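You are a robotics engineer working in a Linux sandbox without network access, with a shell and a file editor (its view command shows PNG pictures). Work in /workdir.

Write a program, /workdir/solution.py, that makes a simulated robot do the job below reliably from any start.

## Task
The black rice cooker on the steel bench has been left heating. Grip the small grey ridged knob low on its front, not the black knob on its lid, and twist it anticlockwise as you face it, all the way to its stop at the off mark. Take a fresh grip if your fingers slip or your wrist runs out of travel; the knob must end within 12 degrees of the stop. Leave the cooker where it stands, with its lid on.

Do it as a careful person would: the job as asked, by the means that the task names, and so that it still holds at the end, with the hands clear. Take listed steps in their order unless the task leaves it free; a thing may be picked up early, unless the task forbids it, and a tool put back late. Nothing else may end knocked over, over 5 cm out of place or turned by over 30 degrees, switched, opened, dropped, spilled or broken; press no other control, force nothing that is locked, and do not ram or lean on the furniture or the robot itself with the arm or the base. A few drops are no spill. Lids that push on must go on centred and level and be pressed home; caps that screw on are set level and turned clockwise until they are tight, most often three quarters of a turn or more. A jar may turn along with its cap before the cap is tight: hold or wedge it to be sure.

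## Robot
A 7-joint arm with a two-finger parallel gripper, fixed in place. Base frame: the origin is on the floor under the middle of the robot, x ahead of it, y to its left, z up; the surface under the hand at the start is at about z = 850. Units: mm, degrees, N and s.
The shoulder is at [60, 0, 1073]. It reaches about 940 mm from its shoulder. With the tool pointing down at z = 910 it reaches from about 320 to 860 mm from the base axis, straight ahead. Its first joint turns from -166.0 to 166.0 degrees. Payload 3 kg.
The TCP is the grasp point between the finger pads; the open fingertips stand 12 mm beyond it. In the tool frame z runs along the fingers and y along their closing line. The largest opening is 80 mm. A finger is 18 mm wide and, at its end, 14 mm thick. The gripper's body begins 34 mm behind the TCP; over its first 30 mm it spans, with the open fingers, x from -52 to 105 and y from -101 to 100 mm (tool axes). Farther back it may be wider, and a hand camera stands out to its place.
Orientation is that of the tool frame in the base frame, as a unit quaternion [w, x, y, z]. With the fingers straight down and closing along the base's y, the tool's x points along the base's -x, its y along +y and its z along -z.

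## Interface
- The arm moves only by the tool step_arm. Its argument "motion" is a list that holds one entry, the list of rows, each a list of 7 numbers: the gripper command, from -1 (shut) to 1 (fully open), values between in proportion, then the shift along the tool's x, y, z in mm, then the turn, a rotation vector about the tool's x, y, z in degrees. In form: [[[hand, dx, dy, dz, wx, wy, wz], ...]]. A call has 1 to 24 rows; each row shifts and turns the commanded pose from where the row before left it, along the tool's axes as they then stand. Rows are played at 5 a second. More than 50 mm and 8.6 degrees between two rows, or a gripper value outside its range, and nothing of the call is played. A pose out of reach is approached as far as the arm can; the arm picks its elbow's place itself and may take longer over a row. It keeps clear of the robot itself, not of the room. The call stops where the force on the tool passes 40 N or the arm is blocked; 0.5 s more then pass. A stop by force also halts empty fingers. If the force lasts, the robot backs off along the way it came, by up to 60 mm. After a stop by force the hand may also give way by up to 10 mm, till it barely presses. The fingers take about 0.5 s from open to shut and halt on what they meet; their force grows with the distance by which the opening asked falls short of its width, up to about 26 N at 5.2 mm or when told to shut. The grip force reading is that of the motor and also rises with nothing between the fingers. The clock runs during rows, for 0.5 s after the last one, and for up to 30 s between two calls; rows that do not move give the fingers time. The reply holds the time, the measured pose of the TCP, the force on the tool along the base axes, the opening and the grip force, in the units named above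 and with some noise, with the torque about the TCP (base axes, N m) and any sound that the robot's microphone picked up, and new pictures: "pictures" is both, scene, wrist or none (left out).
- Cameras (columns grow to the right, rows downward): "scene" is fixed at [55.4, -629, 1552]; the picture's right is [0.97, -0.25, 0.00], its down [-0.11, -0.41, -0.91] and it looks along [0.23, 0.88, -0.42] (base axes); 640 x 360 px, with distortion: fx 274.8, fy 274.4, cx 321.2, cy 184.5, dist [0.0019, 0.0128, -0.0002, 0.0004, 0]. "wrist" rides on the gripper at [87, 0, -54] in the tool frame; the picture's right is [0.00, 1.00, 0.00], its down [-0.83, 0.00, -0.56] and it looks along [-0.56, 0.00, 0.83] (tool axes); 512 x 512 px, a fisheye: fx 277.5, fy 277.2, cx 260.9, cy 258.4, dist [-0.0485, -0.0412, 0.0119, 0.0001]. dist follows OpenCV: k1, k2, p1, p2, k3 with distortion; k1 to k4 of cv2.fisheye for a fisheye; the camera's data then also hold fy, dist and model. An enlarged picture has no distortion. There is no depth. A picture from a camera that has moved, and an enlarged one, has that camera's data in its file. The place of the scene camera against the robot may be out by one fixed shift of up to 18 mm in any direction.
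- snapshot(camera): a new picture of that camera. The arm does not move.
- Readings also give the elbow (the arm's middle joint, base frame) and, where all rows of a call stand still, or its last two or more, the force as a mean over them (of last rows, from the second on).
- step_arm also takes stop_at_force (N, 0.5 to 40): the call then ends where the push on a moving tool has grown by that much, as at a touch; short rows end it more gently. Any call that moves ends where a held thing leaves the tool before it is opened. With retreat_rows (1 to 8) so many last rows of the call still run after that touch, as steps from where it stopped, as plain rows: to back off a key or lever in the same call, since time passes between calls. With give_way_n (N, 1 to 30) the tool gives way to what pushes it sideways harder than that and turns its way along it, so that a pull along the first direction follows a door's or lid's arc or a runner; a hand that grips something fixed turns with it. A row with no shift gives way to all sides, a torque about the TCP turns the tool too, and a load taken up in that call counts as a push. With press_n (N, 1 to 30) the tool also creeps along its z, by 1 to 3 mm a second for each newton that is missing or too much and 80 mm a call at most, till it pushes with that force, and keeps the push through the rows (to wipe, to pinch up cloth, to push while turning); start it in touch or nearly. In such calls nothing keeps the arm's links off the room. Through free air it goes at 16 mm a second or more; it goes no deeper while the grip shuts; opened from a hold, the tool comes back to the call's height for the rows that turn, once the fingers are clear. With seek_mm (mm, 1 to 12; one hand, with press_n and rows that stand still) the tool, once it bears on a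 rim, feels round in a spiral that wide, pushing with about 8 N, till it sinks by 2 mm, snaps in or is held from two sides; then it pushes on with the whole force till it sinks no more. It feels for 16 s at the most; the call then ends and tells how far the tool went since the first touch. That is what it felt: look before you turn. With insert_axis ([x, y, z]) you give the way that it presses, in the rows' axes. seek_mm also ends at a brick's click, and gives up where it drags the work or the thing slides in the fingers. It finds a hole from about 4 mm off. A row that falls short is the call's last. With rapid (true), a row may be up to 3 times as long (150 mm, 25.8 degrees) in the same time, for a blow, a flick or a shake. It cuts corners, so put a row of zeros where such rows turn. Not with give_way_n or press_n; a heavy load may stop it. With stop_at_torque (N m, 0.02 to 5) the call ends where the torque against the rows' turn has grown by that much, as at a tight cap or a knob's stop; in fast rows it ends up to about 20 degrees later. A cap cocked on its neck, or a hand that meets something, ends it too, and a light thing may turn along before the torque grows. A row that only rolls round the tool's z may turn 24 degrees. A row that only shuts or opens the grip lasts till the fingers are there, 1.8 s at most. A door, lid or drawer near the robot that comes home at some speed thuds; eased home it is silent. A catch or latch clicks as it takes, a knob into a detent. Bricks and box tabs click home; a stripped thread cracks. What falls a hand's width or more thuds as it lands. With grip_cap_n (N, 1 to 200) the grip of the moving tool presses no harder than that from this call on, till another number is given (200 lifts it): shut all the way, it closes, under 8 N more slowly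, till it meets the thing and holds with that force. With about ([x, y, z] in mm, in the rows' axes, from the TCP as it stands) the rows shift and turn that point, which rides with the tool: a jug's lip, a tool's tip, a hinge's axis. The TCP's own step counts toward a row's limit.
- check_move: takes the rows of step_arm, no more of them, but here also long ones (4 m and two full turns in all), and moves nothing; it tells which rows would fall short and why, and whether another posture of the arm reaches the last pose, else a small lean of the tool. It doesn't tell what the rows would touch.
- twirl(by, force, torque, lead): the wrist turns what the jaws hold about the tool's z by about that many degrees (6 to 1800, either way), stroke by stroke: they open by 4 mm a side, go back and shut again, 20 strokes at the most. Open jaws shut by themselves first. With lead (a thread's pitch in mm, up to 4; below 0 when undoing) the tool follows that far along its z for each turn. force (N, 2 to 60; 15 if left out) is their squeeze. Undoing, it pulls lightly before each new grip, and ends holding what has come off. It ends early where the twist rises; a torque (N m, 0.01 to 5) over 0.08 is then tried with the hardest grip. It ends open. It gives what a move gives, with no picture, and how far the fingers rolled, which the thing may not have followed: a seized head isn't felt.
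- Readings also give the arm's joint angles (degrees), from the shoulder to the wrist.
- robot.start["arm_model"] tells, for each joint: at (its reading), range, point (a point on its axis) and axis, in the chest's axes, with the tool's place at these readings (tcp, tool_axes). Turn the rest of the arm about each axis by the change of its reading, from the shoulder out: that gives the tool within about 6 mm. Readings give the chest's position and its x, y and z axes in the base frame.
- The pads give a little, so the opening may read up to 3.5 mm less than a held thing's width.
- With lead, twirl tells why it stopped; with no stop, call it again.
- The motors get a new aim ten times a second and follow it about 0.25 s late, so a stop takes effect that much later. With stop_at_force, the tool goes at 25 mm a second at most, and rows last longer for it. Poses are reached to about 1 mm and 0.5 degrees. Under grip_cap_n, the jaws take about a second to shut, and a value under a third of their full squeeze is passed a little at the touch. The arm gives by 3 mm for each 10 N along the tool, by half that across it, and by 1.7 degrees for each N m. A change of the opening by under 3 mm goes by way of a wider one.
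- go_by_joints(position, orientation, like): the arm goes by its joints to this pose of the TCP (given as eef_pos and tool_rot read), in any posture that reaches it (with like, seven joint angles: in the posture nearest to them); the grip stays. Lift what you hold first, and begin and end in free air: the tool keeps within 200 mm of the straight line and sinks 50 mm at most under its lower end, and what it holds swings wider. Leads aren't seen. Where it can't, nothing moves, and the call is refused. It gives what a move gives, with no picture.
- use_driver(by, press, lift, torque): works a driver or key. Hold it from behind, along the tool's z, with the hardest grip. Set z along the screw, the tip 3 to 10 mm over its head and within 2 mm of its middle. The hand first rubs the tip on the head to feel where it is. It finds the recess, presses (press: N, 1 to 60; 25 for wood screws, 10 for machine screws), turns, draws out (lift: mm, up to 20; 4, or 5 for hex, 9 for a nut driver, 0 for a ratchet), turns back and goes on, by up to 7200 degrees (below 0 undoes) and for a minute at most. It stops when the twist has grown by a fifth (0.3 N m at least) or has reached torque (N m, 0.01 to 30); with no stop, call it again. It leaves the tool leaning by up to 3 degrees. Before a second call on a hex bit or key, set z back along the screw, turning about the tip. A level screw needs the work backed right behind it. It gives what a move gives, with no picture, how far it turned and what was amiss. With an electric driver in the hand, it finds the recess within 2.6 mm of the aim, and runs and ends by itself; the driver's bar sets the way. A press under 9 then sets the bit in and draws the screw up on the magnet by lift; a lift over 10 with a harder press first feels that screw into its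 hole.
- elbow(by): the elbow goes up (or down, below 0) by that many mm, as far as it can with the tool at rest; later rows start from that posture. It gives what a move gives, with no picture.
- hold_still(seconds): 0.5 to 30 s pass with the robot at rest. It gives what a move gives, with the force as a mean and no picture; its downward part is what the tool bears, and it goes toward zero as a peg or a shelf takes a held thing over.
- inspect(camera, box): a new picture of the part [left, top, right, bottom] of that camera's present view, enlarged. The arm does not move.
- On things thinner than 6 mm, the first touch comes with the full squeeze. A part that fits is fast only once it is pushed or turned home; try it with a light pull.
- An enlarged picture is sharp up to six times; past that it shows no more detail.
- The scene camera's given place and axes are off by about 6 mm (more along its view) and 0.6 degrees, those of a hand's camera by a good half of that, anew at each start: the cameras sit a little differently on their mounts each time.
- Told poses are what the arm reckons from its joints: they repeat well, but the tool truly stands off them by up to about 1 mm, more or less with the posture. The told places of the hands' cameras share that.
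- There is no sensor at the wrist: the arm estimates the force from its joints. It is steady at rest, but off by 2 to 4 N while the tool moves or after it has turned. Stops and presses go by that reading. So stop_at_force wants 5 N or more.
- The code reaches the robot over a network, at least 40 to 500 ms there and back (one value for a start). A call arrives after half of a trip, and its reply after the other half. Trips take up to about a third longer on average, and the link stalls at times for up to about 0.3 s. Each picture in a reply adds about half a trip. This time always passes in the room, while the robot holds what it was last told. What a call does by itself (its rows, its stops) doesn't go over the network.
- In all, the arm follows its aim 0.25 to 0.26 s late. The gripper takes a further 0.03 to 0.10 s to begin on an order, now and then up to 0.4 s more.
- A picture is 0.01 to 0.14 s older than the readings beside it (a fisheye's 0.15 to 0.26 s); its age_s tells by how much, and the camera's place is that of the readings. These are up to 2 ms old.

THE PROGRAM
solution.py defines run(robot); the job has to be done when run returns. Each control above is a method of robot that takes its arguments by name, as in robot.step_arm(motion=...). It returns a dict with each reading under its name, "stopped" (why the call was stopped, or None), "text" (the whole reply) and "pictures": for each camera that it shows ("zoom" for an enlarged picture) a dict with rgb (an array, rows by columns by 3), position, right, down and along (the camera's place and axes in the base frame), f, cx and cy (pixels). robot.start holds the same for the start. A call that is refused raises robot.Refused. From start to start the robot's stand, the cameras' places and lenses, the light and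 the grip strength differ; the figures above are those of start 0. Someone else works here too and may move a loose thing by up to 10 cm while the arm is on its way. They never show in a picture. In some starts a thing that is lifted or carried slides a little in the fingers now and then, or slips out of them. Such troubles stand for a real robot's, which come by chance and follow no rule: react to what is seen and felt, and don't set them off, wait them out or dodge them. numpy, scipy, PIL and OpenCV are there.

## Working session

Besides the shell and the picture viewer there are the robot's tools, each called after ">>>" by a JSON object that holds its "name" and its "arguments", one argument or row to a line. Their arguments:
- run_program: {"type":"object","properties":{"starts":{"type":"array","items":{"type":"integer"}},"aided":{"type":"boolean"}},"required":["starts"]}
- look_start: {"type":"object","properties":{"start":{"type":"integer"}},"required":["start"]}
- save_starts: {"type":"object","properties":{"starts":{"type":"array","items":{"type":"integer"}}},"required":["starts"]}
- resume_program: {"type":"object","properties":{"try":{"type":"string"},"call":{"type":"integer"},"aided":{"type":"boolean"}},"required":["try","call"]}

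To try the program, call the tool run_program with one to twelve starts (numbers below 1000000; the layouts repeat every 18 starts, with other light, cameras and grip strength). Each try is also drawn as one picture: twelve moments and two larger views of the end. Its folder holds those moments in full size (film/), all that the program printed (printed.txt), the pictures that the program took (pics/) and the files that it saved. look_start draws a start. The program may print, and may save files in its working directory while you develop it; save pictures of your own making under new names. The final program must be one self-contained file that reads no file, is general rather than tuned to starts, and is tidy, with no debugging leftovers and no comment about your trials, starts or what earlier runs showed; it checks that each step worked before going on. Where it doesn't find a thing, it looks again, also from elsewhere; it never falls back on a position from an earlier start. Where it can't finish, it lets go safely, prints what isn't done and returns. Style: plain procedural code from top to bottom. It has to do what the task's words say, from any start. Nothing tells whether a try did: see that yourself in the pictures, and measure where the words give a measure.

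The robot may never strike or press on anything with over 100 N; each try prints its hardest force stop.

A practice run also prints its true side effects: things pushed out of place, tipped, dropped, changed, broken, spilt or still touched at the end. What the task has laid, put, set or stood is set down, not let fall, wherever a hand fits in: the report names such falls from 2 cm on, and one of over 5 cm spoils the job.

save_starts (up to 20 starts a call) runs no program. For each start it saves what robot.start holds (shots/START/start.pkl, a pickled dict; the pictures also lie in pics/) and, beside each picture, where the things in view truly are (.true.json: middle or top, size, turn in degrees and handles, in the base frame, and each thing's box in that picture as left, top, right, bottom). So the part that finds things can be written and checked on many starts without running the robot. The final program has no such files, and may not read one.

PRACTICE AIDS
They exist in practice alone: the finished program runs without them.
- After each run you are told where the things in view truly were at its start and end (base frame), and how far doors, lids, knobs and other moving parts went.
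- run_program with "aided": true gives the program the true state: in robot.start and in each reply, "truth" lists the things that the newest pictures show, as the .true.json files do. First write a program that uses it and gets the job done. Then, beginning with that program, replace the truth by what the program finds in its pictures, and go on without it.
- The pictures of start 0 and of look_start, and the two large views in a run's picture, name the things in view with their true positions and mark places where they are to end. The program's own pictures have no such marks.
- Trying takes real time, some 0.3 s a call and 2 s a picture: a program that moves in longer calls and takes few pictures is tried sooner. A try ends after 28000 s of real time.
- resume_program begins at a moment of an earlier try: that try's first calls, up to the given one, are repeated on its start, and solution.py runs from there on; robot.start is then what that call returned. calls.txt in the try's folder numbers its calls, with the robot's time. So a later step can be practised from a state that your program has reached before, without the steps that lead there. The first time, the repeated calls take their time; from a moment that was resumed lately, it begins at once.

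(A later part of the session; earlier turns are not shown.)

>>> {"name": "run_program", "arguments": {
  "starts": [100,101,102,103,104,105,106,107,108,109,110,111]
}}

```text
start 100: the program ran to its end; ended at 78 s after 44 calls; force stops 0; side effects: none; picture: runs/013_start100/film.png
truly, at the start (base frame, mm): rice cooker heat dial middle [737.0, 426.0, 902.0], turned to 70.0 degrees (shut 210.0, open 0.0); used noodle cup middle [184.0, 693.0, 902.0], turned -45.0 degrees; cereal bowl middle [459.0, 743.0, 884.0], turned -45.0 degrees; kitchen scale tare button middle [105.0, 777.0, 869.0], slid to -0.0 (shut 0.0, open 2.0)
truly, at the end (base frame, mm): rice cooker heat dial middle [737.0, 426.0, 902.0], turned to 210.0 degrees (shut 210.0, open 0.0); rice cooker middle [829.0, 518.0, 945.0], turned -45.0 degrees; rice cooker lid middle [829.0, 518.0, 1065.0], turned -45.0 degrees; mug middle [940.0, 92.0, 897.0], turned -25.0 degrees; kettle switch middle [1012.0, 210.0, 888.0], turned to 0.0 degrees (shut 0.0, open 14.0); kettle base middle [1041.0, 317.0, 861.0], turned -45.0 degrees; kettle middle [1063.0, 295.0, 964.0], turned -45.0 degrees; kettle lid middle [1044.0, 315.0, 1065.0], turned to -0.0 degrees (shut 0.0, open 82.0); measuring jug middle [653.0, 775.0, 922.0], turned -45.0 degrees; cereal bowl middle [459.0, 743.0, 884.0], turned -45.0 degrees; mug middle [783.0, -90.0, 897.0], turned -45.0 degrees
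truly, parts that move: rice cooker heat dial turns from 210 (shut) to 0 (open) degrees: 70 at the start, 70 to 210 on the way, 210 at the end; kitchen scale tare button slides from 0 (shut) to 2 (open) mm: -0 at the start, -0 to -0 on the way, -0 at the end; kettle switch turns from 0 (shut) to 14 (open) degrees: 0 at the start, 0 to 0 on the way, 0 at the end; kettle lid turns from 0 (shut) to 82 (open) degrees: -0 at the start, -0 to -0 on the way, -0 at the end
The pointer is 140 degrees from the off mark.
The pointer is 89 degrees from the off mark.
The pointer is 37 degrees from the off mark.
The pointer is 0 degrees from the off mark.
The pointer is 0 degrees from the off mark.
Done: the knob is at the off mark and the hand is clear.

start 101: the program ran to its end; ended at 68 s after 45 calls; force stops 0; side effects: none; picture: runs/013_start101/film.png
truly, at the start (base frame, mm): rice cooker heat dial middle [702.0, 462.0, 902.0], turned to 70.0 degrees (shut 210.0, open 0.0); rice cooker lid middle [794.0, 554.0, 1065.0], turned -45.0 degrees
truly, at the end (base frame, mm): rice cooker heat dial middle [701.0, 462.0, 902.0], turned to 210.0 degrees (shut 210.0, open 0.0); rice cooker middle [794.0, 554.0, 945.0], turned -45.0 degrees; rice cooker lid middle [794.0, 554.0, 1065.0], turned -45.0 degrees; mug middle [905.0, 128.0, 897.0], turned -25.0 degrees; kettle switch middle [976.0, 245.0, 888.0], turned to 0.0 degrees (shut 0.0, open 14.0); kettle base middle [1005.0, 353.0, 861.0], turned -45.0 degrees; kettle middle [1028.0, 330.0, 964.0], turned -45.0 degrees; kettle lid middle [1008.0, 350.0, 1065.0], turned to -0.0 degrees (shut 0.0, open 82.0); measuring jug middle [618.0, 810.0, 922.0], turned -45.0 degrees; rice cooker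 plug middle [957.0, 647.0, 1080.0], turned -45.0 degrees; cereal bowl middle [424.0, 778.0, 884.0], turned -45.0 degrees; mug middle [748.0, -55.0, 897.0], turned -45.0 degrees
truly, parts that move: rice cooker heat dial turns from 210 (shut) to 0 (open) degrees: 70 at the start, 70 to 210 on the way, 210 at the end; kettle switch turns from 0 (shut) to 14 (open) degrees: 0 at the start, 0 to 0 on the way, 0 at the end; kettle lid turns from 0 (shut) to 82 (open) degrees: -0 at the start, -0 to -0 on the way, -0 at the end
The pointer is 140 degrees from the off mark.
The pointer is 90 degrees from the off mark.
The pointer is 40 degrees from the off mark.
The pointer is 0 degrees from the off mark.
The pointer is 0 degrees from the off mark.
Done: the knob is at the off mark and the hand is clear.

start 102: the program ran to its end; ended at 68 s after 44 calls; force stops 0; side effects: none; picture: runs/013_start102/film.png
truly, at the start (base frame, mm): rice cooker heat dial middle [737.0, 497.0, 902.0], turned to 70.0 degrees (shut 210.0, open 0.0); mug middle [783.0, -19.0, 897.0], turned -45.0 degrees
truly, at the end (base frame, mm): rice cooker heat dial middle [737.0, 498.0, 902.0], turned to 210.0 degrees (shut 210.0, open 0.0); rice cooker middle [829.0, 589.0, 945.0], turned -45.0 degrees; rice cooker lid middle [829.0, 589.0, 1065.0], turned -45.0 degrees; kettle switch middle [1012.0, 280.0, 888.0], turned to 0.0 degrees (shut 0.0, open 14.0); kettle base middle [1041.0, 388.0, 861.0], turned -45.0 degrees; kettle middle [1063.0, 366.0, 964.0], turned -45.0 degrees; kettle lid middle [1044.0, 386.0, 1065.0], turned to -0.0 degrees (shut 0.0, open 82.0); measuring jug middle [653.0, 846.0, 922.0], turned -45.0 degrees; cereal bowl middle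 [459.0, 813.0, 884.0], turned -45.0 degrees
truly, parts that move: rice cooker heat dial turns from 210 (shut) to 0 (open) degrees: 70 at the start, 70 to 210 on the way, 210 at the end; kettle switch turns from 0 (shut) to 14 (open) degrees: 0 at the start, 0 to 0 on the way, 0 at the end; kettle lid turns from 0 (shut) to 82 (open) degrees: -0 at the start, -0 to -0 on the way, -0 at the end
The pointer is 140 degrees from the off mark.
The pointer is 90 degrees from the off mark.
The pointer is 40 degrees from the off mark.
The pointer is 0 degrees from the off mark.
The pointer is 0 degrees from the off mark.
Done: the knob is at the off mark and the hand is clear.

start 103: the program ran to its end; ended at 71 s after 44 calls; force stops 0; side effects: none; picture: runs/013_start103/film.png
truly, at the start (base frame, mm): rice cooker heat dial middle [737.0, 426.0, 902.0], turned to 70.0 degrees (shut 210.0, open 0.0)
truly, at the end (base frame, mm): rice cooker heat dial middle [737.0, 427.0, 902.0], turned to 210.0 degrees (shut 210.0, open 0.0); rice cooker middle [829.0, 518.0, 945.0], turned -45.0 degrees; rice cooker lid middle [829.0, 519.0, 1065.0], turned -45.0 degrees; mug middle [940.0, 92.0, 897.0], turned -25.0 degrees; kettle switch middle [1012.0, 210.0, 888.0], turned to 0.0 degrees (shut 0.0, open 14.0); kettle base middle [1041.0, 317.0, 861.0], turned -45.0 degrees; kettle middle [1063.0, 295.0, 964.0], turned -45.0 degrees; kettle lid middle [1044.0, 315.0, 1065.0], turned to -0.0 degrees (shut 0.0, open 82.0); measuring jug middle [653.0, 775.0, 922.0], turned -45.0 degrees; rice cooker plug middle [993.0, 611.0, 1080.0], turned -45.0 degrees; cereal bowl middle [459.0, 743.0, 884.0], turned -45.0 degrees
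truly, parts that move: rice cooker heat dial turns from 210 (shut) to 0 (open) degrees: 70 at the start, 70 to 210 on the way, 210 at the end; kettle switch turns from 0 (shut) to 14 (open) degrees: 0 at the start, 0 to 0 on the way, 0 at the end; kettle lid turns from 0 (shut) to 82 (open) degrees: -0 at the start, -0 to -0 on the way, -0 at the end
The pointer is 140 degrees from the off mark.
The pointer is 90 degrees from the off mark.
The pointer is 40 degrees from the off mark.
The pointer is 0 degrees from the off mark.
The pointer is 0 degrees from the off mark.
Done: the knob is at the off mark and the hand is clear.

start 104: the program ran to its end; ended at 75 s after 44 calls; force stops 0; side effects: none; picture: runs/013_start104/film.png
truly, at the start (base frame, mm): rice cooker heat dial middle [702.0, 462.0, 902.0], turned to 70.0 degrees (shut 210.0, open 0.0); mug middle [748.0, -55.0, 897.0], turned -45.0 degrees
truly, at the end (base frame, mm): rice cooker heat dial middle [701.0, 462.0, 902.0], turned to 210.0 degrees (shut 210.0, open 0.0); rice cooker middle [794.0, 554.0, 945.0], turned -45.0 degrees; rice cooker lid middle [794.0, 554.0, 1065.0], turned -45.0 degrees; mug middle [905.0, 128.0, 897.0], turned -25.0 degrees; kettle switch middle [976.0, 245.0, 888.0], turned to 0.0 degrees (shut 0.0, open 14.0); rice cooker cord middle [920.0, 639.0, 910.0]; kettle base middle [1005.0, 353.0, 861.0], turned -45.0 degrees; kettle middle [1028.0, 330.0, 964.0], turned -45.0 degrees; kettle lid middle [1008.0, 350.0, 1065.0], turned to -0.0 degrees (shut 0.0, open 82.0); measuring jug middle [618.0, 810.0, 922.0], turned -45.0 degrees; rice cooker plug middle [957.0, 647.0, 1080.0], turned -45.0 degrees; cereal bowl middle [424.0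, 778.0, 884.0], turned -45.0 degrees
truly, parts that move: rice cooker heat dial turns from 210 (shut) to 0 (open) degrees: 70 at the start, 70 to 210 on the way, 210 at the end; kettle switch turns from 0 (shut) to 14 (open) degrees: 0 at the start, 0 to 0 on the way, 0 at the end; kettle lid turns from 0 (shut) to 82 (open) degrees: -0 at the start, -0 to -0 on the way, -0 at the end
The pointer is 140 degrees from the off mark.
The pointer is 90 degrees from the off mark.
The pointer is 40 degrees from the off mark.
The pointer is 0 degrees from the off mark.
The pointer is 0 degrees from the off mark.
Done: the knob is at the off mark and the hand is clear.

start 105: the program ran to its end; ended at 72 s after 44 calls; force stops 0; side effects: none; picture: runs/013_start105/film.png
truly, at the start (base frame, mm): rice cooker heat dial middle [737.0, 426.0, 902.0], turned to 70.0 degrees (shut 210.0, open 0.0); mug middle [783.0, -90.0, 897.0], turned -45.0 degrees
truly, at the end (base frame, mm): rice cooker heat dial middle [737.0, 426.0, 902.0], turned to 210.0 degrees (shut 210.0, open 0.0); rice cooker middle [829.0, 518.0, 945.0], turned -45.0 degrees; rice cooker lid middle [829.0, 518.0, 1065.0], turned -45.0 degrees; mug middle [940.0, 92.0, 897.0], turned -25.0 degrees; kettle switch middle [1012.0, 210.0, 888.0], turned to 0.0 degrees (shut 0.0, open 14.0); kettle base middle [1041.0, 317.0, 861.0], turned -45.0 degrees; kettle middle [1063.0, 295.0, 964.0], turned -45.0 degrees; kettle lid middle [1044.0, 315.0, 1065.0], turned to -0.0 degrees (shut 0.0, open 82.0); measuring jug middle [653.0, 775.0, 922.0], turned -45.0 degrees; rice cooker plug middle [993.0, 611.0, 1080.0], turned -45.0 degrees; cereal bowl middle [459.0, 743.0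, 884.0], turned -45.0 degrees; mug middle [783.0, -90.0, 897.0], turned -45.0 degrees
truly, parts that move: rice cooker heat dial turns from 210 (shut) to 0 (open) degrees: 70 at the start, 70 to 210 on the way, 210 at the end; kettle switch turns from 0 (shut) to 14 (open) degrees: 0 at the start, 0 to 0 on the way, 0 at the end; kettle lid turns from 0 (shut) to 82 (open) degrees: -0 at the start, -0 to -0 on the way, -0 at the end
The pointer is 140 degrees from the off mark.
The pointer is 90 degrees from the off mark.
The pointer is 39 degrees from the off mark.
The pointer is 2 degrees from the off mark.
The pointer is 0 degrees from the off mark.
Done: the knob is at the off mark and the hand is clear.

start 106: the program ran to its end; ended at 68 s after 44 calls; force stops 0; side effects: none; picture: runs/013_start106/film.png
truly, at the start (base frame, mm): rice cooker heat dial middle [702.0, 462.0, 902.0], turned to 70.0 degrees (shut 210.0, open 0.0); mug middle [748.0, -55.0, 897.0], turned -45.0 degrees
truly, at the end (base frame, mm): rice cooker heat dial middle [702.0, 462.0, 902.0], turned to 210.0 degrees (shut 210.0, open 0.0); rice cooker middle [794.0, 554.0, 945.0], turned -45.0 degrees; rice cooker lid middle [794.0, 554.0, 1065.0], turned -45.0 degrees; mug middle [905.0, 128.0, 897.0], turned -25.0 degrees; kettle switch middle [976.0, 245.0, 888.0], turned to 0.0 degrees (shut 0.0, open 14.0); kettle base middle [1005.0, 353.0, 861.0], turned -45.0 degrees; rice cooker cord middle [920.0, 639.0, 910.0]; kettle middle [1028.0, 330.0, 964.0], turned -45.0 degrees; kettle lid middle [1008.0, 350.0, 1065.0], turned to -0.0 degrees (shut 0.0, open 82.0); measuring jug middle [618.0, 810.0, 922.0], turned -45.0 degrees; rice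 cooker plug middle [957.0, 647.0, 1080.0], turned -45.0 degrees; cereal bowl middle [424.0, 778.0, 884.0], turned -45.0 degrees
truly, parts that move: rice cooker heat dial turns from 210 (shut) to 0 (open) degrees: 70 at the start, 70 to 210 on the way, 210 at the end; kettle switch turns from 0 (shut) to 14 (open) degrees: 0 at the start, 0 to 0 on the way, 0 at the end; kettle lid turns from 0 (shut) to 82 (open) degrees: -0 at the start, -0 to -0 on the way, -0 at the end
The pointer is 140 degrees from the off mark.
The pointer is 90 degrees from the off mark.
The pointer is 40 degrees from the off mark.
The pointer is -1 degrees from the off mark.
The pointer is 0 degrees from the off mark.
Done: the knob is at the off mark and the hand is clear.

start 107: the program ran to its end; ended at 74 s after 44 calls; force stops 0; side effects: none; picture: runs/013_start107/film.png
truly, at the start (base frame, mm): rice cooker heat dial middle [702.0, 462.0, 902.0], turned to 70.0 degrees (shut 210.0, open 0.0); mug middle [748.0, -55.0, 897.0], turned -45.0 degrees
truly, at the end (base frame, mm): rice cooker heat dial middle [702.0, 462.0, 902.0], turned to 210.0 degrees (shut 210.0, open 0.0); rice cooker middle [794.0, 554.0, 945.0], turned -45.0 degrees; rice cooker lid middle [794.0, 554.0, 1065.0], turned -45.0 degrees; mug middle [905.0, 127.0, 897.0], turned -25.0 degrees; kettle switch middle [976.0, 245.0, 888.0], turned to 0.0 degrees (shut 0.0, open 14.0); kettle base middle [1006.0, 352.0, 861.0], turned -45.0 degrees; kettle middle [1028.0, 330.0, 964.0], turned -45.0 degrees; kettle lid middle [1008.0, 350.0, 1065.0], turned to -0.0 degrees (shut 0.0, open 82.0); measuring jug middle [618.0, 810.0, 922.0], turned -45.0 degrees; rice cooker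 plug middle [957.0, 646.0, 1080.0], turned -45.0 degrees; cereal bowl middle [424.0, 778.0, 884.0], turned -45.0 degrees; mug middle [748.0, -55.0, 897.0], turned -45.0 degrees
truly, parts that move: rice cooker heat dial turns from 210 (shut) to 0 (open) degrees: 70 at the start, 69.9 to 210 on the way, 210 at the end; kettle switch turns from 0 (shut) to 14 (open) degrees: 0 at the start, 0 to 0 on the way, 0 at the end; kettle lid turns from 0 (shut) to 82 (open) degrees: -0 at the start, -0 to -0 on the way, -0 at the end
The pointer is 140 degrees from the off mark.
The pointer is 91 degrees from the off mark.
The pointer is 40 degrees from the off mark.
The pointer is -1 degrees from the off mark.
The pointer is 0 degrees from the off mark.
Done: the knob is at the off mark and the hand is clear.

start 108: the program ran to its end; ended at 75 s after 44 calls; force stops 0; side effects: none; picture: runs/013_start108/film.png
truly, at the start (base frame, mm): rice cooker heat dial middle [823.0, -120.0, 902.0], turned to 70.0 degrees (shut 210.0, open 0.0); used noodle cup middle [620.0, 460.0, 902.0], turned -90.0 degrees; kitchen scale tare button middle [624.0, 575.0, 869.0], slid to -0.0 (shut 0.0, open 2.0)
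truly, at the end (base frame, mm): rice cooker heat dial middle [823.0, -120.0, 902.0], turned to 210.0 degrees (shut 210.0, open 0.0); rice cooker middle [953.0, -120.0, 945.0], turned -90.0 degrees; rice cooker lid middle [953.0, -120.0, 1065.0], turned -90.0 degrees; kettle switch middle [863.0, -467.0, 888.0], turned to 0.0 degrees (shut 0.0, open 14.0); kettle base middle [960.0, -412.0, 861.0], turned -90.0 degrees; kettle middle [960.0, -443.0, 964.0], turned -90.0 degrees; measuring jug middle [1010.0, 185.0, 922.0], turned -90.0 degrees; cereal bowl middle [850.0, 300.0, 884.0], turned -90.0 degrees
truly, parts that move: rice cooker heat dial turns from 210 (shut) to 0 (open) degrees: 70 at the start, 70 to 210 on the way, 210 at the end; kitchen scale tare button slides from 0 (shut) to 2 (open) mm: -0 at the start, -0 to -0 on the way, -0 at the end; kettle switch turns from 0 (shut) to 14 (open) degrees: 0 at the start, 0 to 0 on the way, 0 at the end; kettle lid turns from 0 (shut) to 82 (open) degrees: -0 at the start, -0 to -0 on the way, -0 at the end
The pointer is 140 degrees from the off mark.
The pointer is 90 degrees from the off mark.
The pointer is 39 degrees from the off mark.
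The pointer is 0 degrees from the off mark.
The pointer is 0 degrees from the off mark.
Done: the knob is at the off mark and the hand is clear.

start 109: the program ran to its end; ended at 68 s after 44 calls; force stops 0; side effects: none; picture: runs/013_start109/film.png
truly, at the start (base frame, mm): rice cooker heat dial middle [737.0, 497.0, 902.0], turned to 70.0 degrees (shut 210.0, open 0.0); used noodle cup middle [184.0, 764.0, 902.0], turned -45.0 degrees
truly, at the end (base frame, mm): rice cooker heat dial middle [737.0, 497.0, 902.0], turned to 210.0 degrees (shut 210.0, open 0.0); rice cooker middle [829.0, 589.0, 945.0], turned -45.0 degrees; rice cooker lid middle [829.0, 589.0, 1065.0], turned -45.0 degrees; mug middle [940.0, 163.0, 897.0], turned -25.0 degrees; kettle switch middle [1012.0, 280.0, 888.0], turned to 0.0 degrees (shut 0.0, open 14.0); kettle base middle [1041.0, 388.0, 861.0], turned -45.0 degrees; kettle middle [1063.0, 366.0, 964.0], turned -45.0 degrees; kettle lid middle [1044.0, 386.0, 1065.0], turned to -0.0 degrees (shut 0.0, open 82.0); measuring jug middle [653.0, 846.0, 922.0], turned -45.0 degrees; cereal bowl middle [459.0, 813.0, 884.0], turned -45.0 degrees
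truly, parts that move: rice cooker heat dial turns from 210 (shut) to 0 (open) degrees: 70 at the start, 69.9 to 210 on the way, 210 at the end; kettle switch turns from 0 (shut) to 14 (open) degrees: 0 at the start, 0 to 0 on the way, 0 at the end; kettle lid turns from 0 (shut) to 82 (open) degrees: -0 at the start, -0 to -0 on the way, -0 at the end
The pointer is 140 degrees from the off mark.
The pointer is 90 degrees from the off mark.
The pointer is 40 degrees from the off mark.
The pointer is 0 degrees from the off mark.
The pointer is 0 degrees from the off mark.
Done: the knob is at the off mark and the hand is clear.

start 110: the program ran to its end; ended at 82 s after 44 calls; force stops 0; side effects: none; picture: runs/013_start110/film.png
truly, at the start (base frame, mm): rice cooker heat dial middle [737.0, 426.0, 902.0], turned to 70.0 degrees (shut 210.0, open 0.0); used noodle cup middle [184.0, 693.0, 902.0], turned -45.0 degrees
truly, at the end (base frame, mm): rice cooker heat dial middle [737.0, 426.0, 902.0], turned to 210.0 degrees (shut 210.0, open 0.0); rice cooker middle [829.0, 518.0, 945.0], turned -45.0 degrees; rice cooker lid middle [829.0, 518.0, 1065.0], turned -45.0 degrees; mug middle [940.0, 92.0, 897.0], turned -25.0 degrees; kettle switch middle [1012.0, 209.0, 888.0], turned to 0.0 degrees (shut 0.0, open 14.0); kettle base middle [1041.0, 317.0, 861.0], turned -45.0 degrees; rice cooker cord middle [955.0, 603.0, 910.0]; kettle middle [1063.0, 295.0, 964.0], turned -45.0 degrees; measuring jug middle [654.0, 775.0, 922.0], turned -45.0 degrees; rice cooker plug middle [993.0, 611.0, 1080.0], turned -45.0 degrees; cereal bowl middle [460.0, 742.0, 884.0], turned -45.0 degrees
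truly, parts that move: rice cooker heat dial turns from 210 (shut) to 0 (open) degrees: 70 at the start, 69.9 to 210 on the way, 210 at the end; kettle switch turns from 0 (shut) to 14 (open) degrees: 0 at the start, 0 to 0 on the way, 0 at the end; kettle lid turns from 0 (shut) to 82 (open) degrees: -0 at the start, -0 to -0 on the way, -0 at the end
The pointer is 140 degrees from the off mark.
The pointer is 90 degrees from the off mark.
The pointer is 38 degrees from the off mark.
The pointer is -1 degrees from the off mark.
The pointer is 0 degrees from the off mark.
Done: the knob is at the off mark and the hand is clear.

start 111: the program ran to its end; ended at 70 s after 44 calls; force stops 0; side effects: none; picture: runs/013_start111/film.png
truly, at the start (base frame, mm): rice cooker heat dial middle [702.0, 462.0, 902.0], turned to 70.0 degrees (shut 210.0, open 0.0); used noodle cup middle [148.0, 728.0, 902.0], turned -45.0 degrees; cereal bowl middle [424.0, 778.0, 884.0], turned -45.0 degrees
truly, at the end (base frame, mm): rice cooker heat dial middle [701.0, 462.0, 902.0], turned to 210.0 degrees (shut 210.0, open 0.0); rice cooker middle [794.0, 554.0, 945.0], turned -45.0 degrees; rice cooker lid middle [794.0, 554.0, 1065.0], turned -45.0 degrees; mug middle [905.0, 127.0, 897.0], turned -25.0 degrees; kettle switch middle [976.0, 245.0, 888.0], turned to 0.0 degrees (shut 0.0, open 14.0); kettle base middle [1006.0, 352.0, 861.0], turned -45.0 degrees; kettle middle [1028.0, 330.0, 964.0], turned -45.0 degrees; measuring jug middle [618.0, 810.0, 922.0], turned -45.0 degrees; cereal bowl middle [424.0, 778.0, 884.0], turned -45.0 degrees; mug middle [748.0, -55.0, 897.0], turned -45.0 degrees
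truly, parts that move: rice cooker heat dial turns from 210 (shut) to 0 (open) degrees: 70 at the start, 70 to 210 on the way, 210 at the end; kettle switch turns from 0 (shut) to 14 (open) degrees: 0 at the start, 0 to 0 on the way, 0 at the end; kettle lid turns from 0 (shut) to 82 (open) degrees: -0 at the start, -0 to -0 on the way, -0 at the end
The pointer is 140 degrees from the off mark.
The pointer is 90 degrees from the off mark.
The pointer is 39 degrees from the off mark.
The pointer is 0 degrees from the off mark.
The pointer is 0 degrees from the off mark.
Done: the knob is at the off mark and the hand is clear.
```

View /workdir/runs/013_start108/film.png

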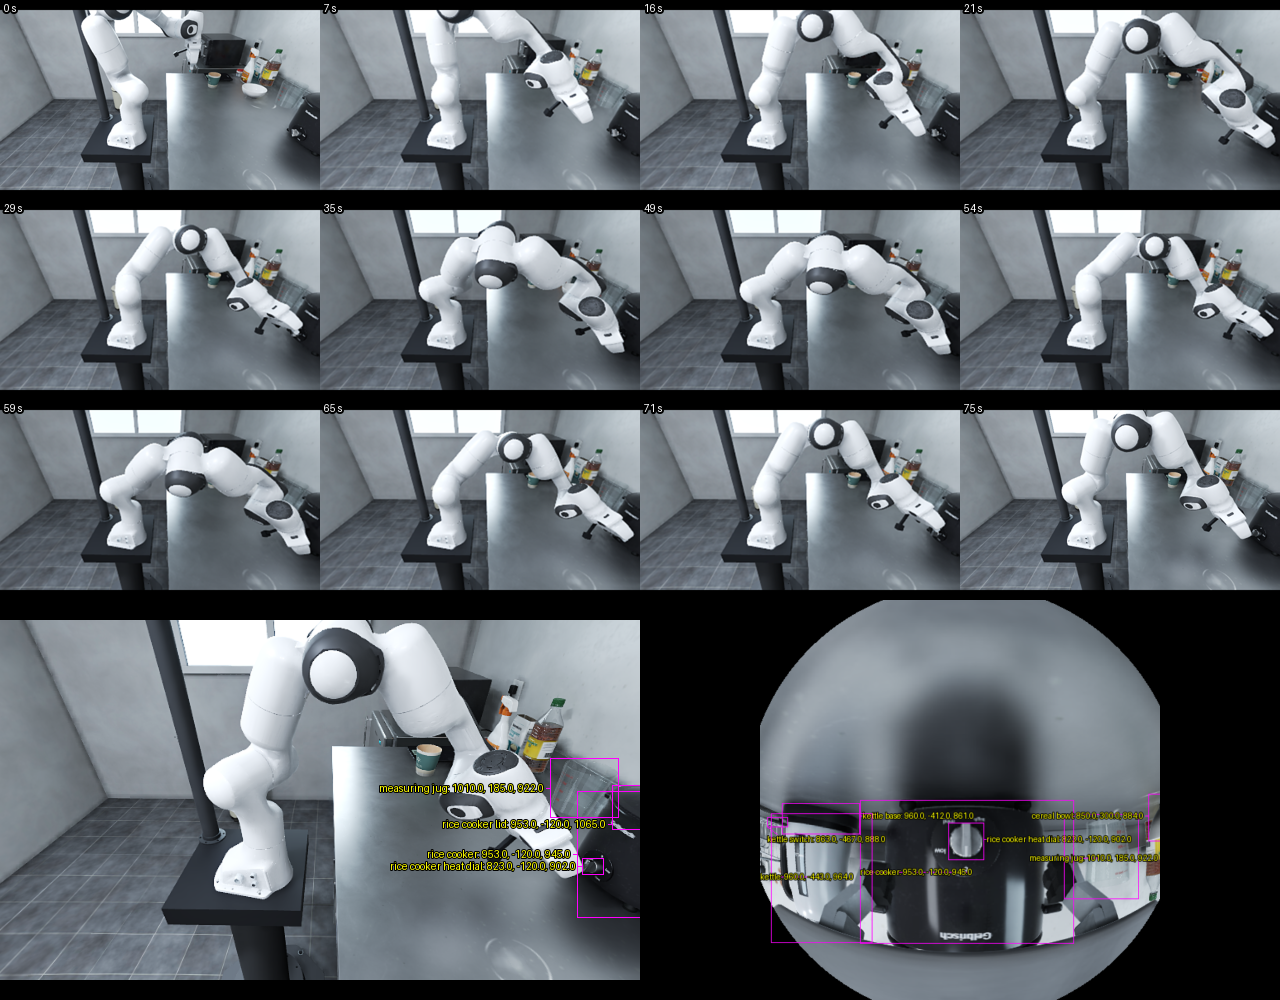

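View /workdir/runs/013_start101/film.png

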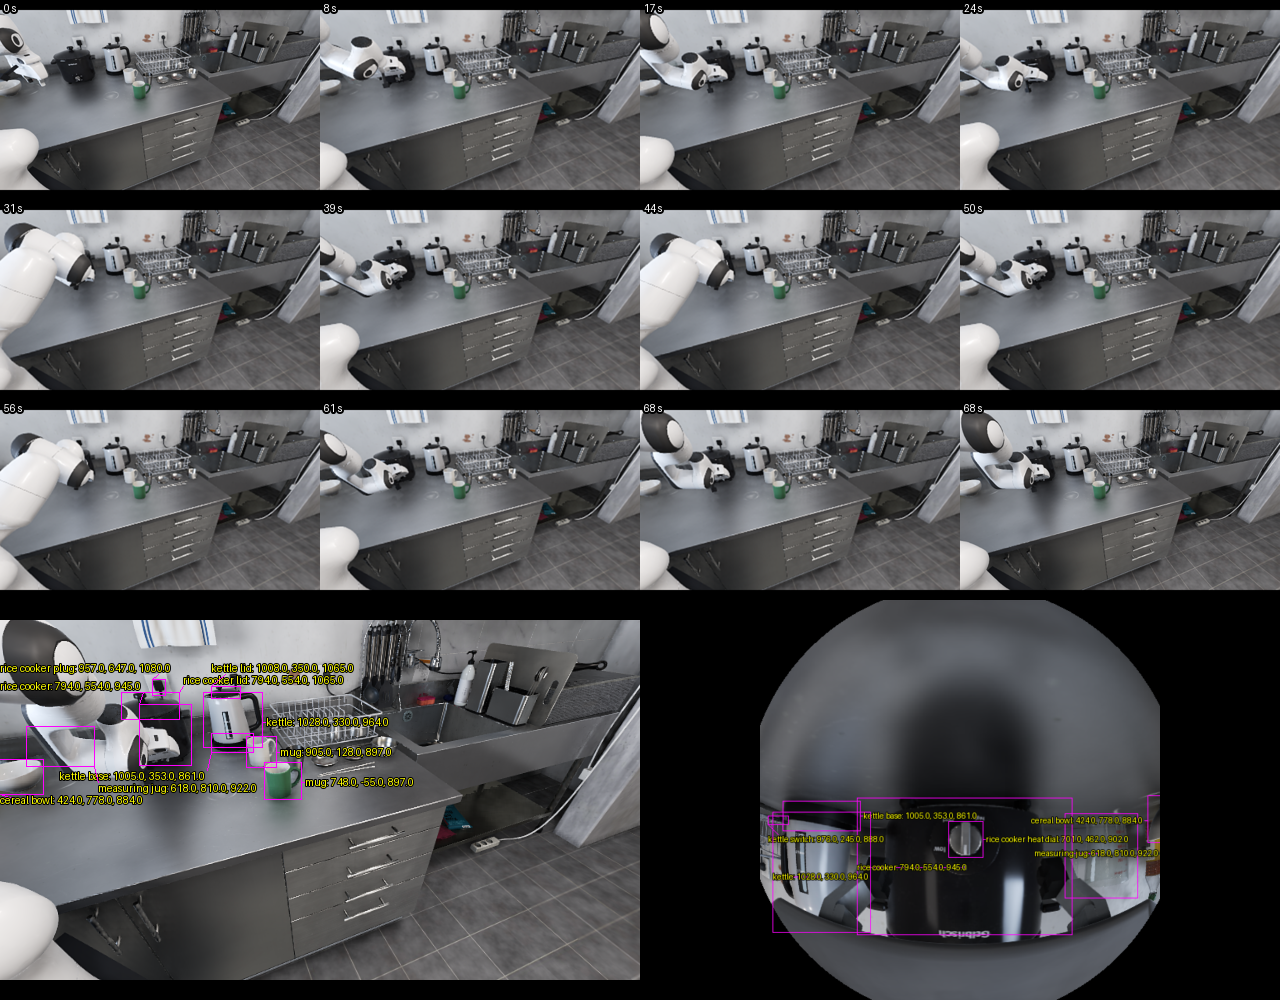

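>>> {"name": "run_program", "arguments": {
  "starts": [2002,2003,2004,2005,2006,2007,31415,27182,161803,577215,999998,424242]
}}

```text
start 2002: the program ran to its end; ended at 67 s after 44 calls; force stops 0; side effects: none; picture: runs/014_start2002/film.png
truly, at the start (base frame, mm): rice cooker heat dial middle [823.0, -120.0, 902.0], turned to 70.0 degrees (shut 210.0, open 0.0); mug middle [490.0, -518.0, 897.0], turned -90.0 degrees
truly, at the end (base frame, mm): rice cooker heat dial middle [823.0, -119.0, 902.0], turned to 210.0 degrees (shut 210.0, open 0.0); rice cooker middle [953.0, -120.0, 945.0], turned -90.0 degrees; rice cooker lid middle [953.0, -120.0, 1065.0], turned -90.0 degrees; mug middle [730.0, -500.0, 897.0], turned -70.0 degrees; kettle switch middle [863.0, -468.0, 888.0], turned to 0.0 degrees (shut 0.0, open 14.0); kettle base middle [960.0, -412.0, 861.0], turned -90.0 degrees; kettle middle [960.0, -444.0, 964.0], turned -90.0 degrees; kettle lid middle [960.0, -416.0, 1065.0], turned to -0.0 degrees (shut 0.0, open 82.0); measuring jug middle [1010.0, 185.0, 922.0], turned -90.0 degrees; rice cooker plug middle [1134.0, -170.0, 1080.0], turned -90.0 degrees; cereal bowl middle [850.0, 300.0, 884.0], turned -90.0 degrees; mug middle [490.0, -518.0, 897.0], turned -90.0 degrees
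truly, parts that move: rice cooker heat dial turns from 210 (shut) to 0 (open) degrees: 70 at the start, 70 to 210 on the way, 210 at the end; kettle switch turns from 0 (shut) to 14 (open) degrees: 0 at the start, 0 to 0 on the way, 0 at the end; kettle lid turns from 0 (shut) to 82 (open) degrees: -0 at the start, -0 to -0 on the way, -0 at the end
The pointer is 140 degrees from the off mark.
The pointer is 90 degrees from the off mark.
The pointer is 39 degrees from the off mark.
The pointer is -1 degrees from the off mark.
The pointer is 0 degrees from the off mark.
Done: the knob is at the off mark and the hand is clear.

start 2003: the program ran to its end; ended at 82 s after 44 calls; force stops 0; side effects: none; picture: runs/014_start2003/film.png
truly, at the start (base frame, mm): rice cooker heat dial middle [737.0, 497.0, 902.0], turned to 70.0 degrees (shut 210.0, open 0.0)
truly, at the end (base frame, mm): rice cooker heat dial middle [737.0, 497.0, 902.0], turned to 210.0 degrees (shut 210.0, open 0.0); rice cooker middle [829.0, 589.0, 945.0], turned -45.0 degrees; rice cooker lid middle [829.0, 589.0, 1065.0], turned -45.0 degrees; mug middle [940.0, 163.0, 897.0], turned -25.0 degrees; kettle switch middle [1012.0, 280.0, 888.0], turned to 0.0 degrees (shut 0.0, open 14.0); kettle base middle [1041.0, 387.0, 861.0], turned -45.0 degrees; kettle middle [1063.0, 365.0, 964.0], turned -45.0 degrees; kettle lid middle [1044.0, 385.0, 1065.0], turned to -0.0 degrees (shut 0.0, open 82.0); measuring jug middle [654.0, 845.0, 922.0], turned -45.0 degrees; rice cooker plug middle [993.0, 682.0, 1080.0], turned -45.0 degrees; cereal bowl middle [460.0, 813.0, 884.0], turned -45.0 degrees; mug middle [783.0, -20.0, 897.0], turned -45.0 degrees
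truly, parts that move: rice cooker heat dial turns from 210 (shut) to 0 (open) degrees: 70 at the start, 69.9 to 210 on the way, 210 at the end; kettle switch turns from 0 (shut) to 14 (open) degrees: 0 at the start, 0 to 0 on the way, 0 at the end; kettle lid turns from 0 (shut) to 82 (open) degrees: -0 at the start, -0 to -0 on the way, -0 at the end
The pointer is 140 degrees from the off mark.
The pointer is 90 degrees from the off mark.
The pointer is 39 degrees from the off mark.
The pointer is -1 degrees from the off mark.
The pointer is 0 degrees from the off mark.
Done: the knob is at the off mark and the hand is clear.

start 2004: the program ran to its end; ended at 69 s after 44 calls; force stops 0; side effects: none; picture: runs/014_start2004/film.png
truly, at the start (base frame, mm): rice cooker heat dial middle [737.0, 426.0, 902.0], turned to 70.0 degrees (shut 210.0, open 0.0); mug middle [783.0, -90.0, 897.0], turned -45.0 degrees
truly, at the end (base frame, mm): rice cooker heat dial middle [737.0, 427.0, 902.0], turned to 210.0 degrees (shut 210.0, open 0.0); rice cooker middle [829.0, 518.0, 945.0], turned -45.0 degrees; rice cooker lid middle [829.0, 519.0, 1065.0], turned -45.0 degrees; mug middle [940.0, 92.0, 897.0], turned -25.0 degrees; kettle switch middle [1012.0, 210.0, 888.0], turned to 0.0 degrees (shut 0.0, open 14.0); kettle base middle [1041.0, 317.0, 861.0], turned -45.0 degrees; kettle middle [1063.0, 295.0, 964.0], turned -45.0 degrees; kettle lid middle [1044.0, 315.0, 1065.0], turned to -0.0 degrees (shut 0.0, open 82.0); measuring jug middle [653.0, 775.0, 922.0], turned -45.0 degrees; cereal bowl middle [459.0, 743.0, 884.0], turned -45.0 degrees
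truly, parts that move: rice cooker heat dial turns from 210 (shut) to 0 (open) degrees: 70 at the start, 70 to 210 on the way, 210 at the end; kettle switch turns from 0 (shut) to 14 (open) degrees: 0 at the start, 0 to 0 on the way, 0 at the end; kettle lid turns from 0 (shut) to 82 (open) degrees: -0 at the start, -0 to -0 on the way, -0 at the end
The pointer is 140 degrees from the off mark.
The pointer is 90 degrees from the off mark.
The pointer is 40 degrees from the off mark.
The pointer is -2 degrees from the off mark.
The pointer is 0 degrees from the off mark.
Done: the knob is at the off mark and the hand is clear.

start 2005: the program ran to its end; ended at 67 s after 44 calls; force stops 0; side effects: none; picture: runs/014_start2005/film.png
truly, at the start (base frame, mm): rice cooker heat dial middle [702.0, 462.0, 902.0], turned to 70.0 degrees (shut 210.0, open 0.0)
truly, at the end (base frame, mm): rice cooker heat dial middle [702.0, 461.0, 902.0], turned to 210.0 degrees (shut 210.0, open 0.0); rice cooker middle [794.0, 553.0, 945.0], turned -45.0 degrees; rice cooker lid middle [794.0, 554.0, 1065.0], turned -45.0 degrees; mug middle [905.0, 128.0, 897.0], turned -25.0 degrees; kettle switch middle [976.0, 245.0, 888.0], turned to 0.0 degrees (shut 0.0, open 14.0); kettle base middle [1005.0, 353.0, 861.0], turned -45.0 degrees; kettle middle [1028.0, 330.0, 964.0], turned -45.0 degrees; kettle lid middle [1008.0, 350.0, 1065.0], turned to -0.0 degrees (shut 0.0, open 82.0); measuring jug middle [618.0, 810.0, 922.0], turned -45.0 degrees; rice cooker plug middle [957.0, 647.0, 1080.0], turned -45.0 degrees; cereal bowl middle [424.0, 778.0, 884.0], turned -45.0 degrees; mug middle [748.0, -55.0, 897.0], turned -45.0 degrees
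truly, parts that move: rice cooker heat dial turns from 210 (shut) to 0 (open) degrees: 70 at the start, 70 to 210 on the way, 210 at the end; kettle switch turns from 0 (shut) to 14 (open) degrees: 0 at the start, 0 to 0 on the way, 0 at the end; kettle lid turns from 0 (shut) to 82 (open) degrees: -0 at the start, -0 to -0 on the way, -0 at the end
The pointer is 140 degrees from the off mark.
The pointer is 89 degrees from the off mark.
The pointer is 39 degrees from the off mark.
The pointer is 0 degrees from the off mark.
The pointer is 0 degrees from the off mark.
Done: the knob is at the off mark and the hand is clear.

start 2006: the program ran to its end; ended at 78 s after 44 calls; force stops 0; side effects: none; picture: runs/014_start2006/film.png
truly, at the start (base frame, mm): rice cooker heat dial middle [823.0, -120.0, 902.0], turned to 70.0 degrees (shut 210.0, open 0.0)
truly, at the end (base frame, mm): rice cooker heat dial middle [823.0, -120.0, 902.0], turned to 210.0 degrees (shut 210.0, open 0.0); rice cooker middle [953.0, -120.0, 945.0], turned -90.0 degrees; rice cooker lid middle [953.0, -120.0, 1065.0], turned -90.0 degrees; mug middle [730.0, -500.0, 897.0], turned -70.0 degrees; kettle switch middle [863.0, -467.0, 888.0], turned to 0.0 degrees (shut 0.0, open 14.0); kettle base middle [960.0, -412.0, 861.0], turned -90.0 degrees; kettle middle [960.0, -443.0, 964.0], turned -90.0 degrees; kettle lid middle [961.0, -415.0, 1065.0], turned to -0.0 degrees (shut 0.0, open 82.0); measuring jug middle [1010.0, 185.0, 922.0], turned -90.0 degrees; rice cooker plug middle [1134.0, -170.0, 1080.0], turned -90.0 degrees; cereal bowl middle [850.0, 300.0, 884.0], turned -90.0 degrees; mug middle [490.0, -518.0, 897.0], turned -90.0 degrees
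truly, parts that move: rice cooker heat dial turns from 210 (shut) to 0 (open) degrees: 70 at the start, 69.8 to 210 on the way, 210 at the end; kettle switch turns from 0 (shut) to 14 (open) degrees: 0 at the start, 0 to 0 on the way, 0 at the end; kettle lid turns from 0 (shut) to 82 (open) degrees: -0 at the start, -0 to -0 on the way, -0 at the end
The pointer is 140 degrees from the off mark.
The pointer is 91 degrees from the off mark.
The pointer is 39 degrees from the off mark.
The pointer is 0 degrees from the off mark.
The pointer is 0 degrees from the off mark.
Done: the knob is at the off mark and the hand is clear.

start 2007: the program ran to its end; ended at 74 s after 44 calls; force stops 0; side effects: none; picture: runs/014_start2007/film.png
truly, at the start (base frame, mm): rice cooker heat dial middle [737.0, 497.0, 902.0], turned to 70.0 degrees (shut 210.0, open 0.0)
truly, at the end (base frame, mm): rice cooker heat dial middle [737.0, 496.0, 902.0], turned to 210.0 degrees (shut 210.0, open 0.0); rice cooker middle [829.0, 588.0, 945.0], turned -45.0 degrees; rice cooker lid middle [829.0, 589.0, 1065.0], turned -45.0 degrees; mug middle [940.0, 163.0, 897.0], turned -25.0 degrees; kettle switch middle [1012.0, 280.0, 888.0], turned to 0.0 degrees (shut 0.0, open 14.0); kettle base middle [1041.0, 387.0, 861.0], turned -45.0 degrees; kettle middle [1063.0, 365.0, 964.0], turned -45.0 degrees; measuring jug middle [654.0, 845.0, 922.0], turned -45.0 degrees; cereal bowl middle [460.0, 813.0, 884.0], turned -45.0 degrees; mug middle [783.0, -20.0, 897.0], turned -45.0 degrees
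truly, parts that move: rice cooker heat dial turns from 210 (shut) to 0 (open) degrees: 70 at the start, 70 to 210 on the way, 210 at the end; kettle switch turns from 0 (shut) to 14 (open) degrees: 0 at the start, 0 to 0 on the way, 0 at the end; kettle lid turns from 0 (shut) to 82 (open) degrees: -0 at the start, -0 to -0 on the way, -0 at the end
The pointer is 140 degrees from the off mark.
The pointer is 90 degrees from the off mark.
The pointer is 39 degrees from the off mark.
The pointer is 0 degrees from the off mark.
The pointer is 0 degrees from the off mark.
Done: the knob is at the off mark and the hand is clear.

start 31415: the program ran to its end; ended at 89 s after 44 calls; force stops 0; side effects: none; picture: runs/014_start31415/film.png
truly, at the start (base frame, mm): rice cooker heat dial middle [737.0, 497.0, 902.0], turned to 70.0 degrees (shut 210.0, open 0.0); mug middle [783.0, -20.0, 897.0], turned -45.0 degrees
truly, at the end (base frame, mm): rice cooker heat dial middle [737.0, 497.0, 902.0], turned to 210.0 degrees (shut 210.0, open 0.0); rice cooker middle [829.0, 589.0, 945.0], turned -45.0 degrees; rice cooker lid middle [829.0, 589.0, 1065.0], turned -45.0 degrees; mug middle [940.0, 163.0, 897.0], turned -25.0 degrees; kettle switch middle [1012.0, 280.0, 888.0], turned to 0.0 degrees (shut 0.0, open 14.0); kettle base middle [1041.0, 387.0, 861.0], turned -45.0 degrees; rice cooker cord middle [955.0, 674.0, 910.0]; kettle middle [1063.0, 365.0, 964.0], turned -45.0 degrees; kettle lid middle [1044.0, 385.0, 1065.0], turned to -0.0 degrees (shut 0.0, open 82.0); measuring jug middle [654.0, 845.0, 922.0], turned -45.0 degrees; rice cooker plug middle [993.0, 682.0, 1080.0], turned -45.0 degrees; cereal bowl middle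 [460.0, 813.0, 884.0], turned -45.0 degrees; mug middle [783.0, -20.0, 897.0], turned -45.0 degrees
truly, parts that move: rice cooker heat dial turns from 210 (shut) to 0 (open) degrees: 70 at the start, 70 to 210 on the way, 210 at the end; kettle switch turns from 0 (shut) to 14 (open) degrees: 0 at the start, 0 to 0 on the way, 0 at the end; kettle lid turns from 0 (shut) to 82 (open) degrees: -0 at the start, -0 to -0 on the way, -0 at the end
The pointer is 140 degrees from the off mark.
The pointer is 90 degrees from the off mark.
The pointer is 39 degrees from the off mark.
The pointer is -2 degrees from the off mark.
The pointer is 0 degrees from the off mark.
Done: the knob is at the off mark and the hand is clear.

start 27182: the program ran to its end; ended at 69 s after 44 calls; force stops 0; side effects: none; picture: runs/014_start27182/film.png
truly, at the start (base frame, mm): rice cooker heat dial middle [737.0, 426.0, 902.0], turned to 70.0 degrees (shut 210.0, open 0.0); rice cooker lid middle [830.0, 518.0, 1065.0], turned -45.0 degrees; cereal bowl middle [460.0, 742.0, 884.0], turned -45.0 degrees
truly, at the end (base frame, mm): rice cooker heat dial middle [737.0, 426.0, 902.0], turned to 210.0 degrees (shut 210.0, open 0.0); rice cooker middle [829.0, 518.0, 945.0], turned -45.0 degrees; rice cooker lid middle [829.0, 518.0, 1065.0], turned -45.0 degrees; mug middle [940.0, 92.0, 897.0], turned -25.0 degrees; kettle switch middle [1012.0, 209.0, 888.0], turned to 0.0 degrees (shut 0.0, open 14.0); kettle base middle [1041.0, 317.0, 861.0], turned -45.0 degrees; kettle middle [1063.0, 295.0, 964.0], turned -45.0 degrees; kettle lid middle [1044.0, 315.0, 1065.0], turned to -0.0 degrees (shut 0.0, open 82.0); measuring jug middle [654.0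, 775.0, 922.0], turned -45.0 degrees; rice cooker plug middle [993.0, 611.0, 1080.0], turned -45.0 degrees; cereal bowl middle [460.0, 742.0, 884.0], turned -45.0 degrees
truly, parts that move: rice cooker heat dial turns from 210 (shut) to 0 (open) degrees: 70 at the start, 69.9 to 210 on the way, 210 at the end; kettle switch turns from 0 (shut) to 14 (open) degrees: 0 at the start, 0 to 0 on the way, 0 at the end; kettle lid turns from 0 (shut) to 82 (open) degrees: -0 at the start, -0 to -0 on the way, -0 at the end
The pointer is 140 degrees from the off mark.
The pointer is 90 degrees from the off mark.
The pointer is 40 degrees from the off mark.
The pointer is 0 degrees from the off mark.
The pointer is 0 degrees from the off mark.
Done: the knob is at the off mark and the hand is clear.

start 161803: the program ran to its end; ended at 71 s after 44 calls; force stops 0; side effects: none; picture: runs/014_start161803/film.png
truly, at the start (base frame, mm): rice cooker heat dial middle [737.0, 497.0, 902.0], turned to 70.0 degrees (shut 210.0, open 0.0)
truly, at the end (base frame, mm): rice cooker heat dial middle [737.0, 497.0, 902.0], turned to 210.0 degrees (shut 210.0, open 0.0); rice cooker middle [829.0, 589.0, 945.0], turned -45.0 degrees; rice cooker lid middle [829.0, 589.0, 1065.0], turned -45.0 degrees; mug middle [940.0, 163.0, 897.0], turned -25.0 degrees; kettle switch middle [1012.0, 280.0, 888.0], turned to 0.0 degrees (shut 0.0, open 14.0); kettle base middle [1041.0, 388.0, 861.0], turned -45.0 degrees; kettle middle [1063.0, 366.0, 964.0], turned -45.0 degrees; kettle lid middle [1044.0, 386.0, 1065.0], turned to -0.0 degrees (shut 0.0, open 82.0); measuring jug middle [653.0, 846.0, 922.0], turned -45.0 degrees; rice cooker plug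 middle [993.0, 682.0, 1080.0], turned -45.0 degrees; cereal bowl middle [459.0, 813.0, 884.0], turned -45.0 degrees; mug middle [783.0, -19.0, 897.0], turned -45.0 degrees
truly, parts that move: rice cooker heat dial turns from 210 (shut) to 0 (open) degrees: 70 at the start, 69.7 to 210 on the way, 210 at the end; kettle switch turns from 0 (shut) to 14 (open) degrees: 0 at the start, 0 to 0 on the way, 0 at the end; kettle lid turns from 0 (shut) to 82 (open) degrees: -0 at the start, -0 to -0 on the way, -0 at the end
The pointer is 140 degrees from the off mark.
The pointer is 90 degrees from the off mark.
The pointer is 41 degrees from the off mark.
The pointer is 0 degrees from the off mark.
The pointer is 0 degrees from the off mark.
Done: the knob is at the off mark and the hand is clear.

start 577215: the program ran to its end; ended at 69 s after 44 calls; force stops 0; side effects: none; picture: runs/014_start577215/film.png
truly, at the start (base frame, mm): rice cooker heat dial middle [737.0, 497.0, 902.0], turned to 70.0 degrees (shut 210.0, open 0.0); mug middle [783.0, -20.0, 897.0], turned -45.0 degrees
truly, at the end (base frame, mm): rice cooker heat dial middle [737.0, 497.0, 902.0], turned to 210.0 degrees (shut 210.0, open 0.0); rice cooker middle [829.0, 589.0, 945.0], turned -45.0 degrees; rice cooker lid middle [829.0, 589.0, 1065.0], turned -45.0 degrees; mug middle [940.0, 163.0, 897.0], turned -25.0 degrees; kettle switch middle [1012.0, 280.0, 888.0], turned to 0.0 degrees (shut 0.0, open 14.0); kettle base middle [1041.0, 387.0, 861.0], turned -45.0 degrees; kettle middle [1063.0, 365.0, 964.0], turned -45.0 degrees; kettle lid middle [1044.0, 385.0, 1065.0], turned to -0.0 degrees (shut 0.0, open 82.0); measuring jug middle [654.0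, 845.0, 922.0], turned -45.0 degrees; rice cooker plug middle [993.0, 682.0, 1080.0], turned -45.0 degrees; cereal bowl middle [460.0, 813.0, 884.0], turned -45.0 degrees; mug middle [783.0, -20.0, 897.0], turned -45.0 degrees
truly, parts that move: rice cooker heat dial turns from 210 (shut) to 0 (open) degrees: 70 at the start, 70 to 210 on the way, 210 at the end; kettle switch turns from 0 (shut) to 14 (open) degrees: 0 at the start, 0 to 0 on the way, 0 at the end; kettle lid turns from 0 (shut) to 82 (open) degrees: -0 at the start, -0 to -0 on the way, -0 at the end
The pointer is 140 degrees from the off mark.
The pointer is 90 degrees from the off mark.
The pointer is 40 degrees from the off mark.
The pointer is 0 degrees from the off mark.
The pointer is 0 degrees from the off mark.
Done: the knob is at the off mark and the hand is clear.

start 999998: the program ran to its end; ended at 75 s after 44 calls; force stops 0; side effects: none; picture: runs/014_start999998/film.png
truly, at the start (base frame, mm): rice cooker heat dial middle [823.0, -120.0, 902.0], turned to 70.0 degrees (shut 210.0, open 0.0)
truly, at the end (base frame, mm): rice cooker heat dial middle [821.0, -122.0, 902.0], turned to 210.0 degrees (shut 210.0, open 0.0); rice cooker middle [952.0, -121.0, 945.0], turned -89.0 degrees; rice cooker lid middle [952.0, -121.0, 1065.0], turned -89.0 degrees; mug middle [730.0, -500.0, 897.0], turned -70.0 degrees; kettle switch middle [863.0, -468.0, 888.0], turned to 0.0 degrees (shut 0.0, open 14.0); kettle base middle [960.0, -412.0, 861.0], turned -90.0 degrees; kettle middle [960.0, -444.0, 964.0], turned -90.0 degrees; kettle lid middle [960.0, -416.0, 1065.0], turned to -0.0 degrees (shut 0.0, open 82.0); measuring jug middle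 [1010.0, 185.0, 922.0], turned -90.0 degrees; rice cooker plug middle [1134.0, -170.0, 1080.0], turned -90.0 degrees; mug middle [490.0, -518.0, 897.0], turned -90.0 degrees; cereal bowl middle [850.0, 300.0, 884.0], turned -90.0 degrees
truly, parts that move: rice cooker heat dial turns from 210 (shut) to 0 (open) degrees: 70 at the start, 70 to 210 on the way, 210 at the end; kettle switch turns from 0 (shut) to 14 (open) degrees: 0 at the start, 0 to 0 on the way, 0 at the end; kettle lid turns from 0 (shut) to 82 (open) degrees: -0 at the start, -0 to -0 on the way, -0 at the end
The pointer is 140 degrees from the off mark.
The pointer is 89 degrees from the off mark.
The pointer is 37 degrees from the off mark.
The pointer is 0 degrees from the off mark.
The pointer is 0 degrees from the off mark.
Done: the knob is at the off mark and the hand is clear.

start 424242: the program ran to its end; ended at 74 s after 44 calls; force stops 0; side effects: none; picture: runs/014_start424242/film.png
truly, at the start (base frame, mm): rice cooker heat dial middle [823.0, -120.0, 902.0], turned to 70.0 degrees (shut 210.0, open 0.0)
truly, at the end (base frame, mm): rice cooker heat dial middle [822.0, -120.0, 902.0], turned to 210.0 degrees (shut 210.0, open 0.0); rice cooker middle [952.0, -120.0, 945.0], turned -90.0 degrees; rice cooker lid middle [953.0, -120.0, 1065.0], turned -90.0 degrees; kettle switch middle [863.0, -468.0, 888.0], turned to 0.0 degrees (shut 0.0, open 14.0); kettle base middle [960.0, -412.0, 861.0], turned -90.0 degrees; rice cooker cord middle [1102.0, -149.0, 910.0]; kettle middle [960.0, -444.0, 964.0], turned -90.0 degrees; kettle lid middle [960.0, -416.0, 1065.0], turned to -0.0 degrees (shut 0.0, open 82.0); measuring jug middle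 [1010.0, 185.0, 922.0], turned -90.0 degrees; rice cooker plug middle [1134.0, -170.0, 1080.0], turned -90.0 degrees; cereal bowl middle [850.0, 300.0, 884.0], turned -90.0 degrees
truly, parts that move: rice cooker heat dial turns from 210 (shut) to 0 (open) degrees: 70 at the start, 70 to 210 on the way, 210 at the end; kettle switch turns from 0 (shut) to 14 (open) degrees: 0 at the start, 0 to 0 on the way, 0 at the end; kettle lid turns from 0 (shut) to 82 (open) degrees: -0 at the start, -0 to -0 on the way, -0 at the end
The pointer is 140 degrees from the off mark.
The pointer is 90 degrees from the off mark.
The pointer is 37 degrees from the off mark.
The pointer is 0 degrees from the off mark.
The pointer is 0 degrees from the off mark.
Done: the knob is at the off mark and the hand is clear.
```

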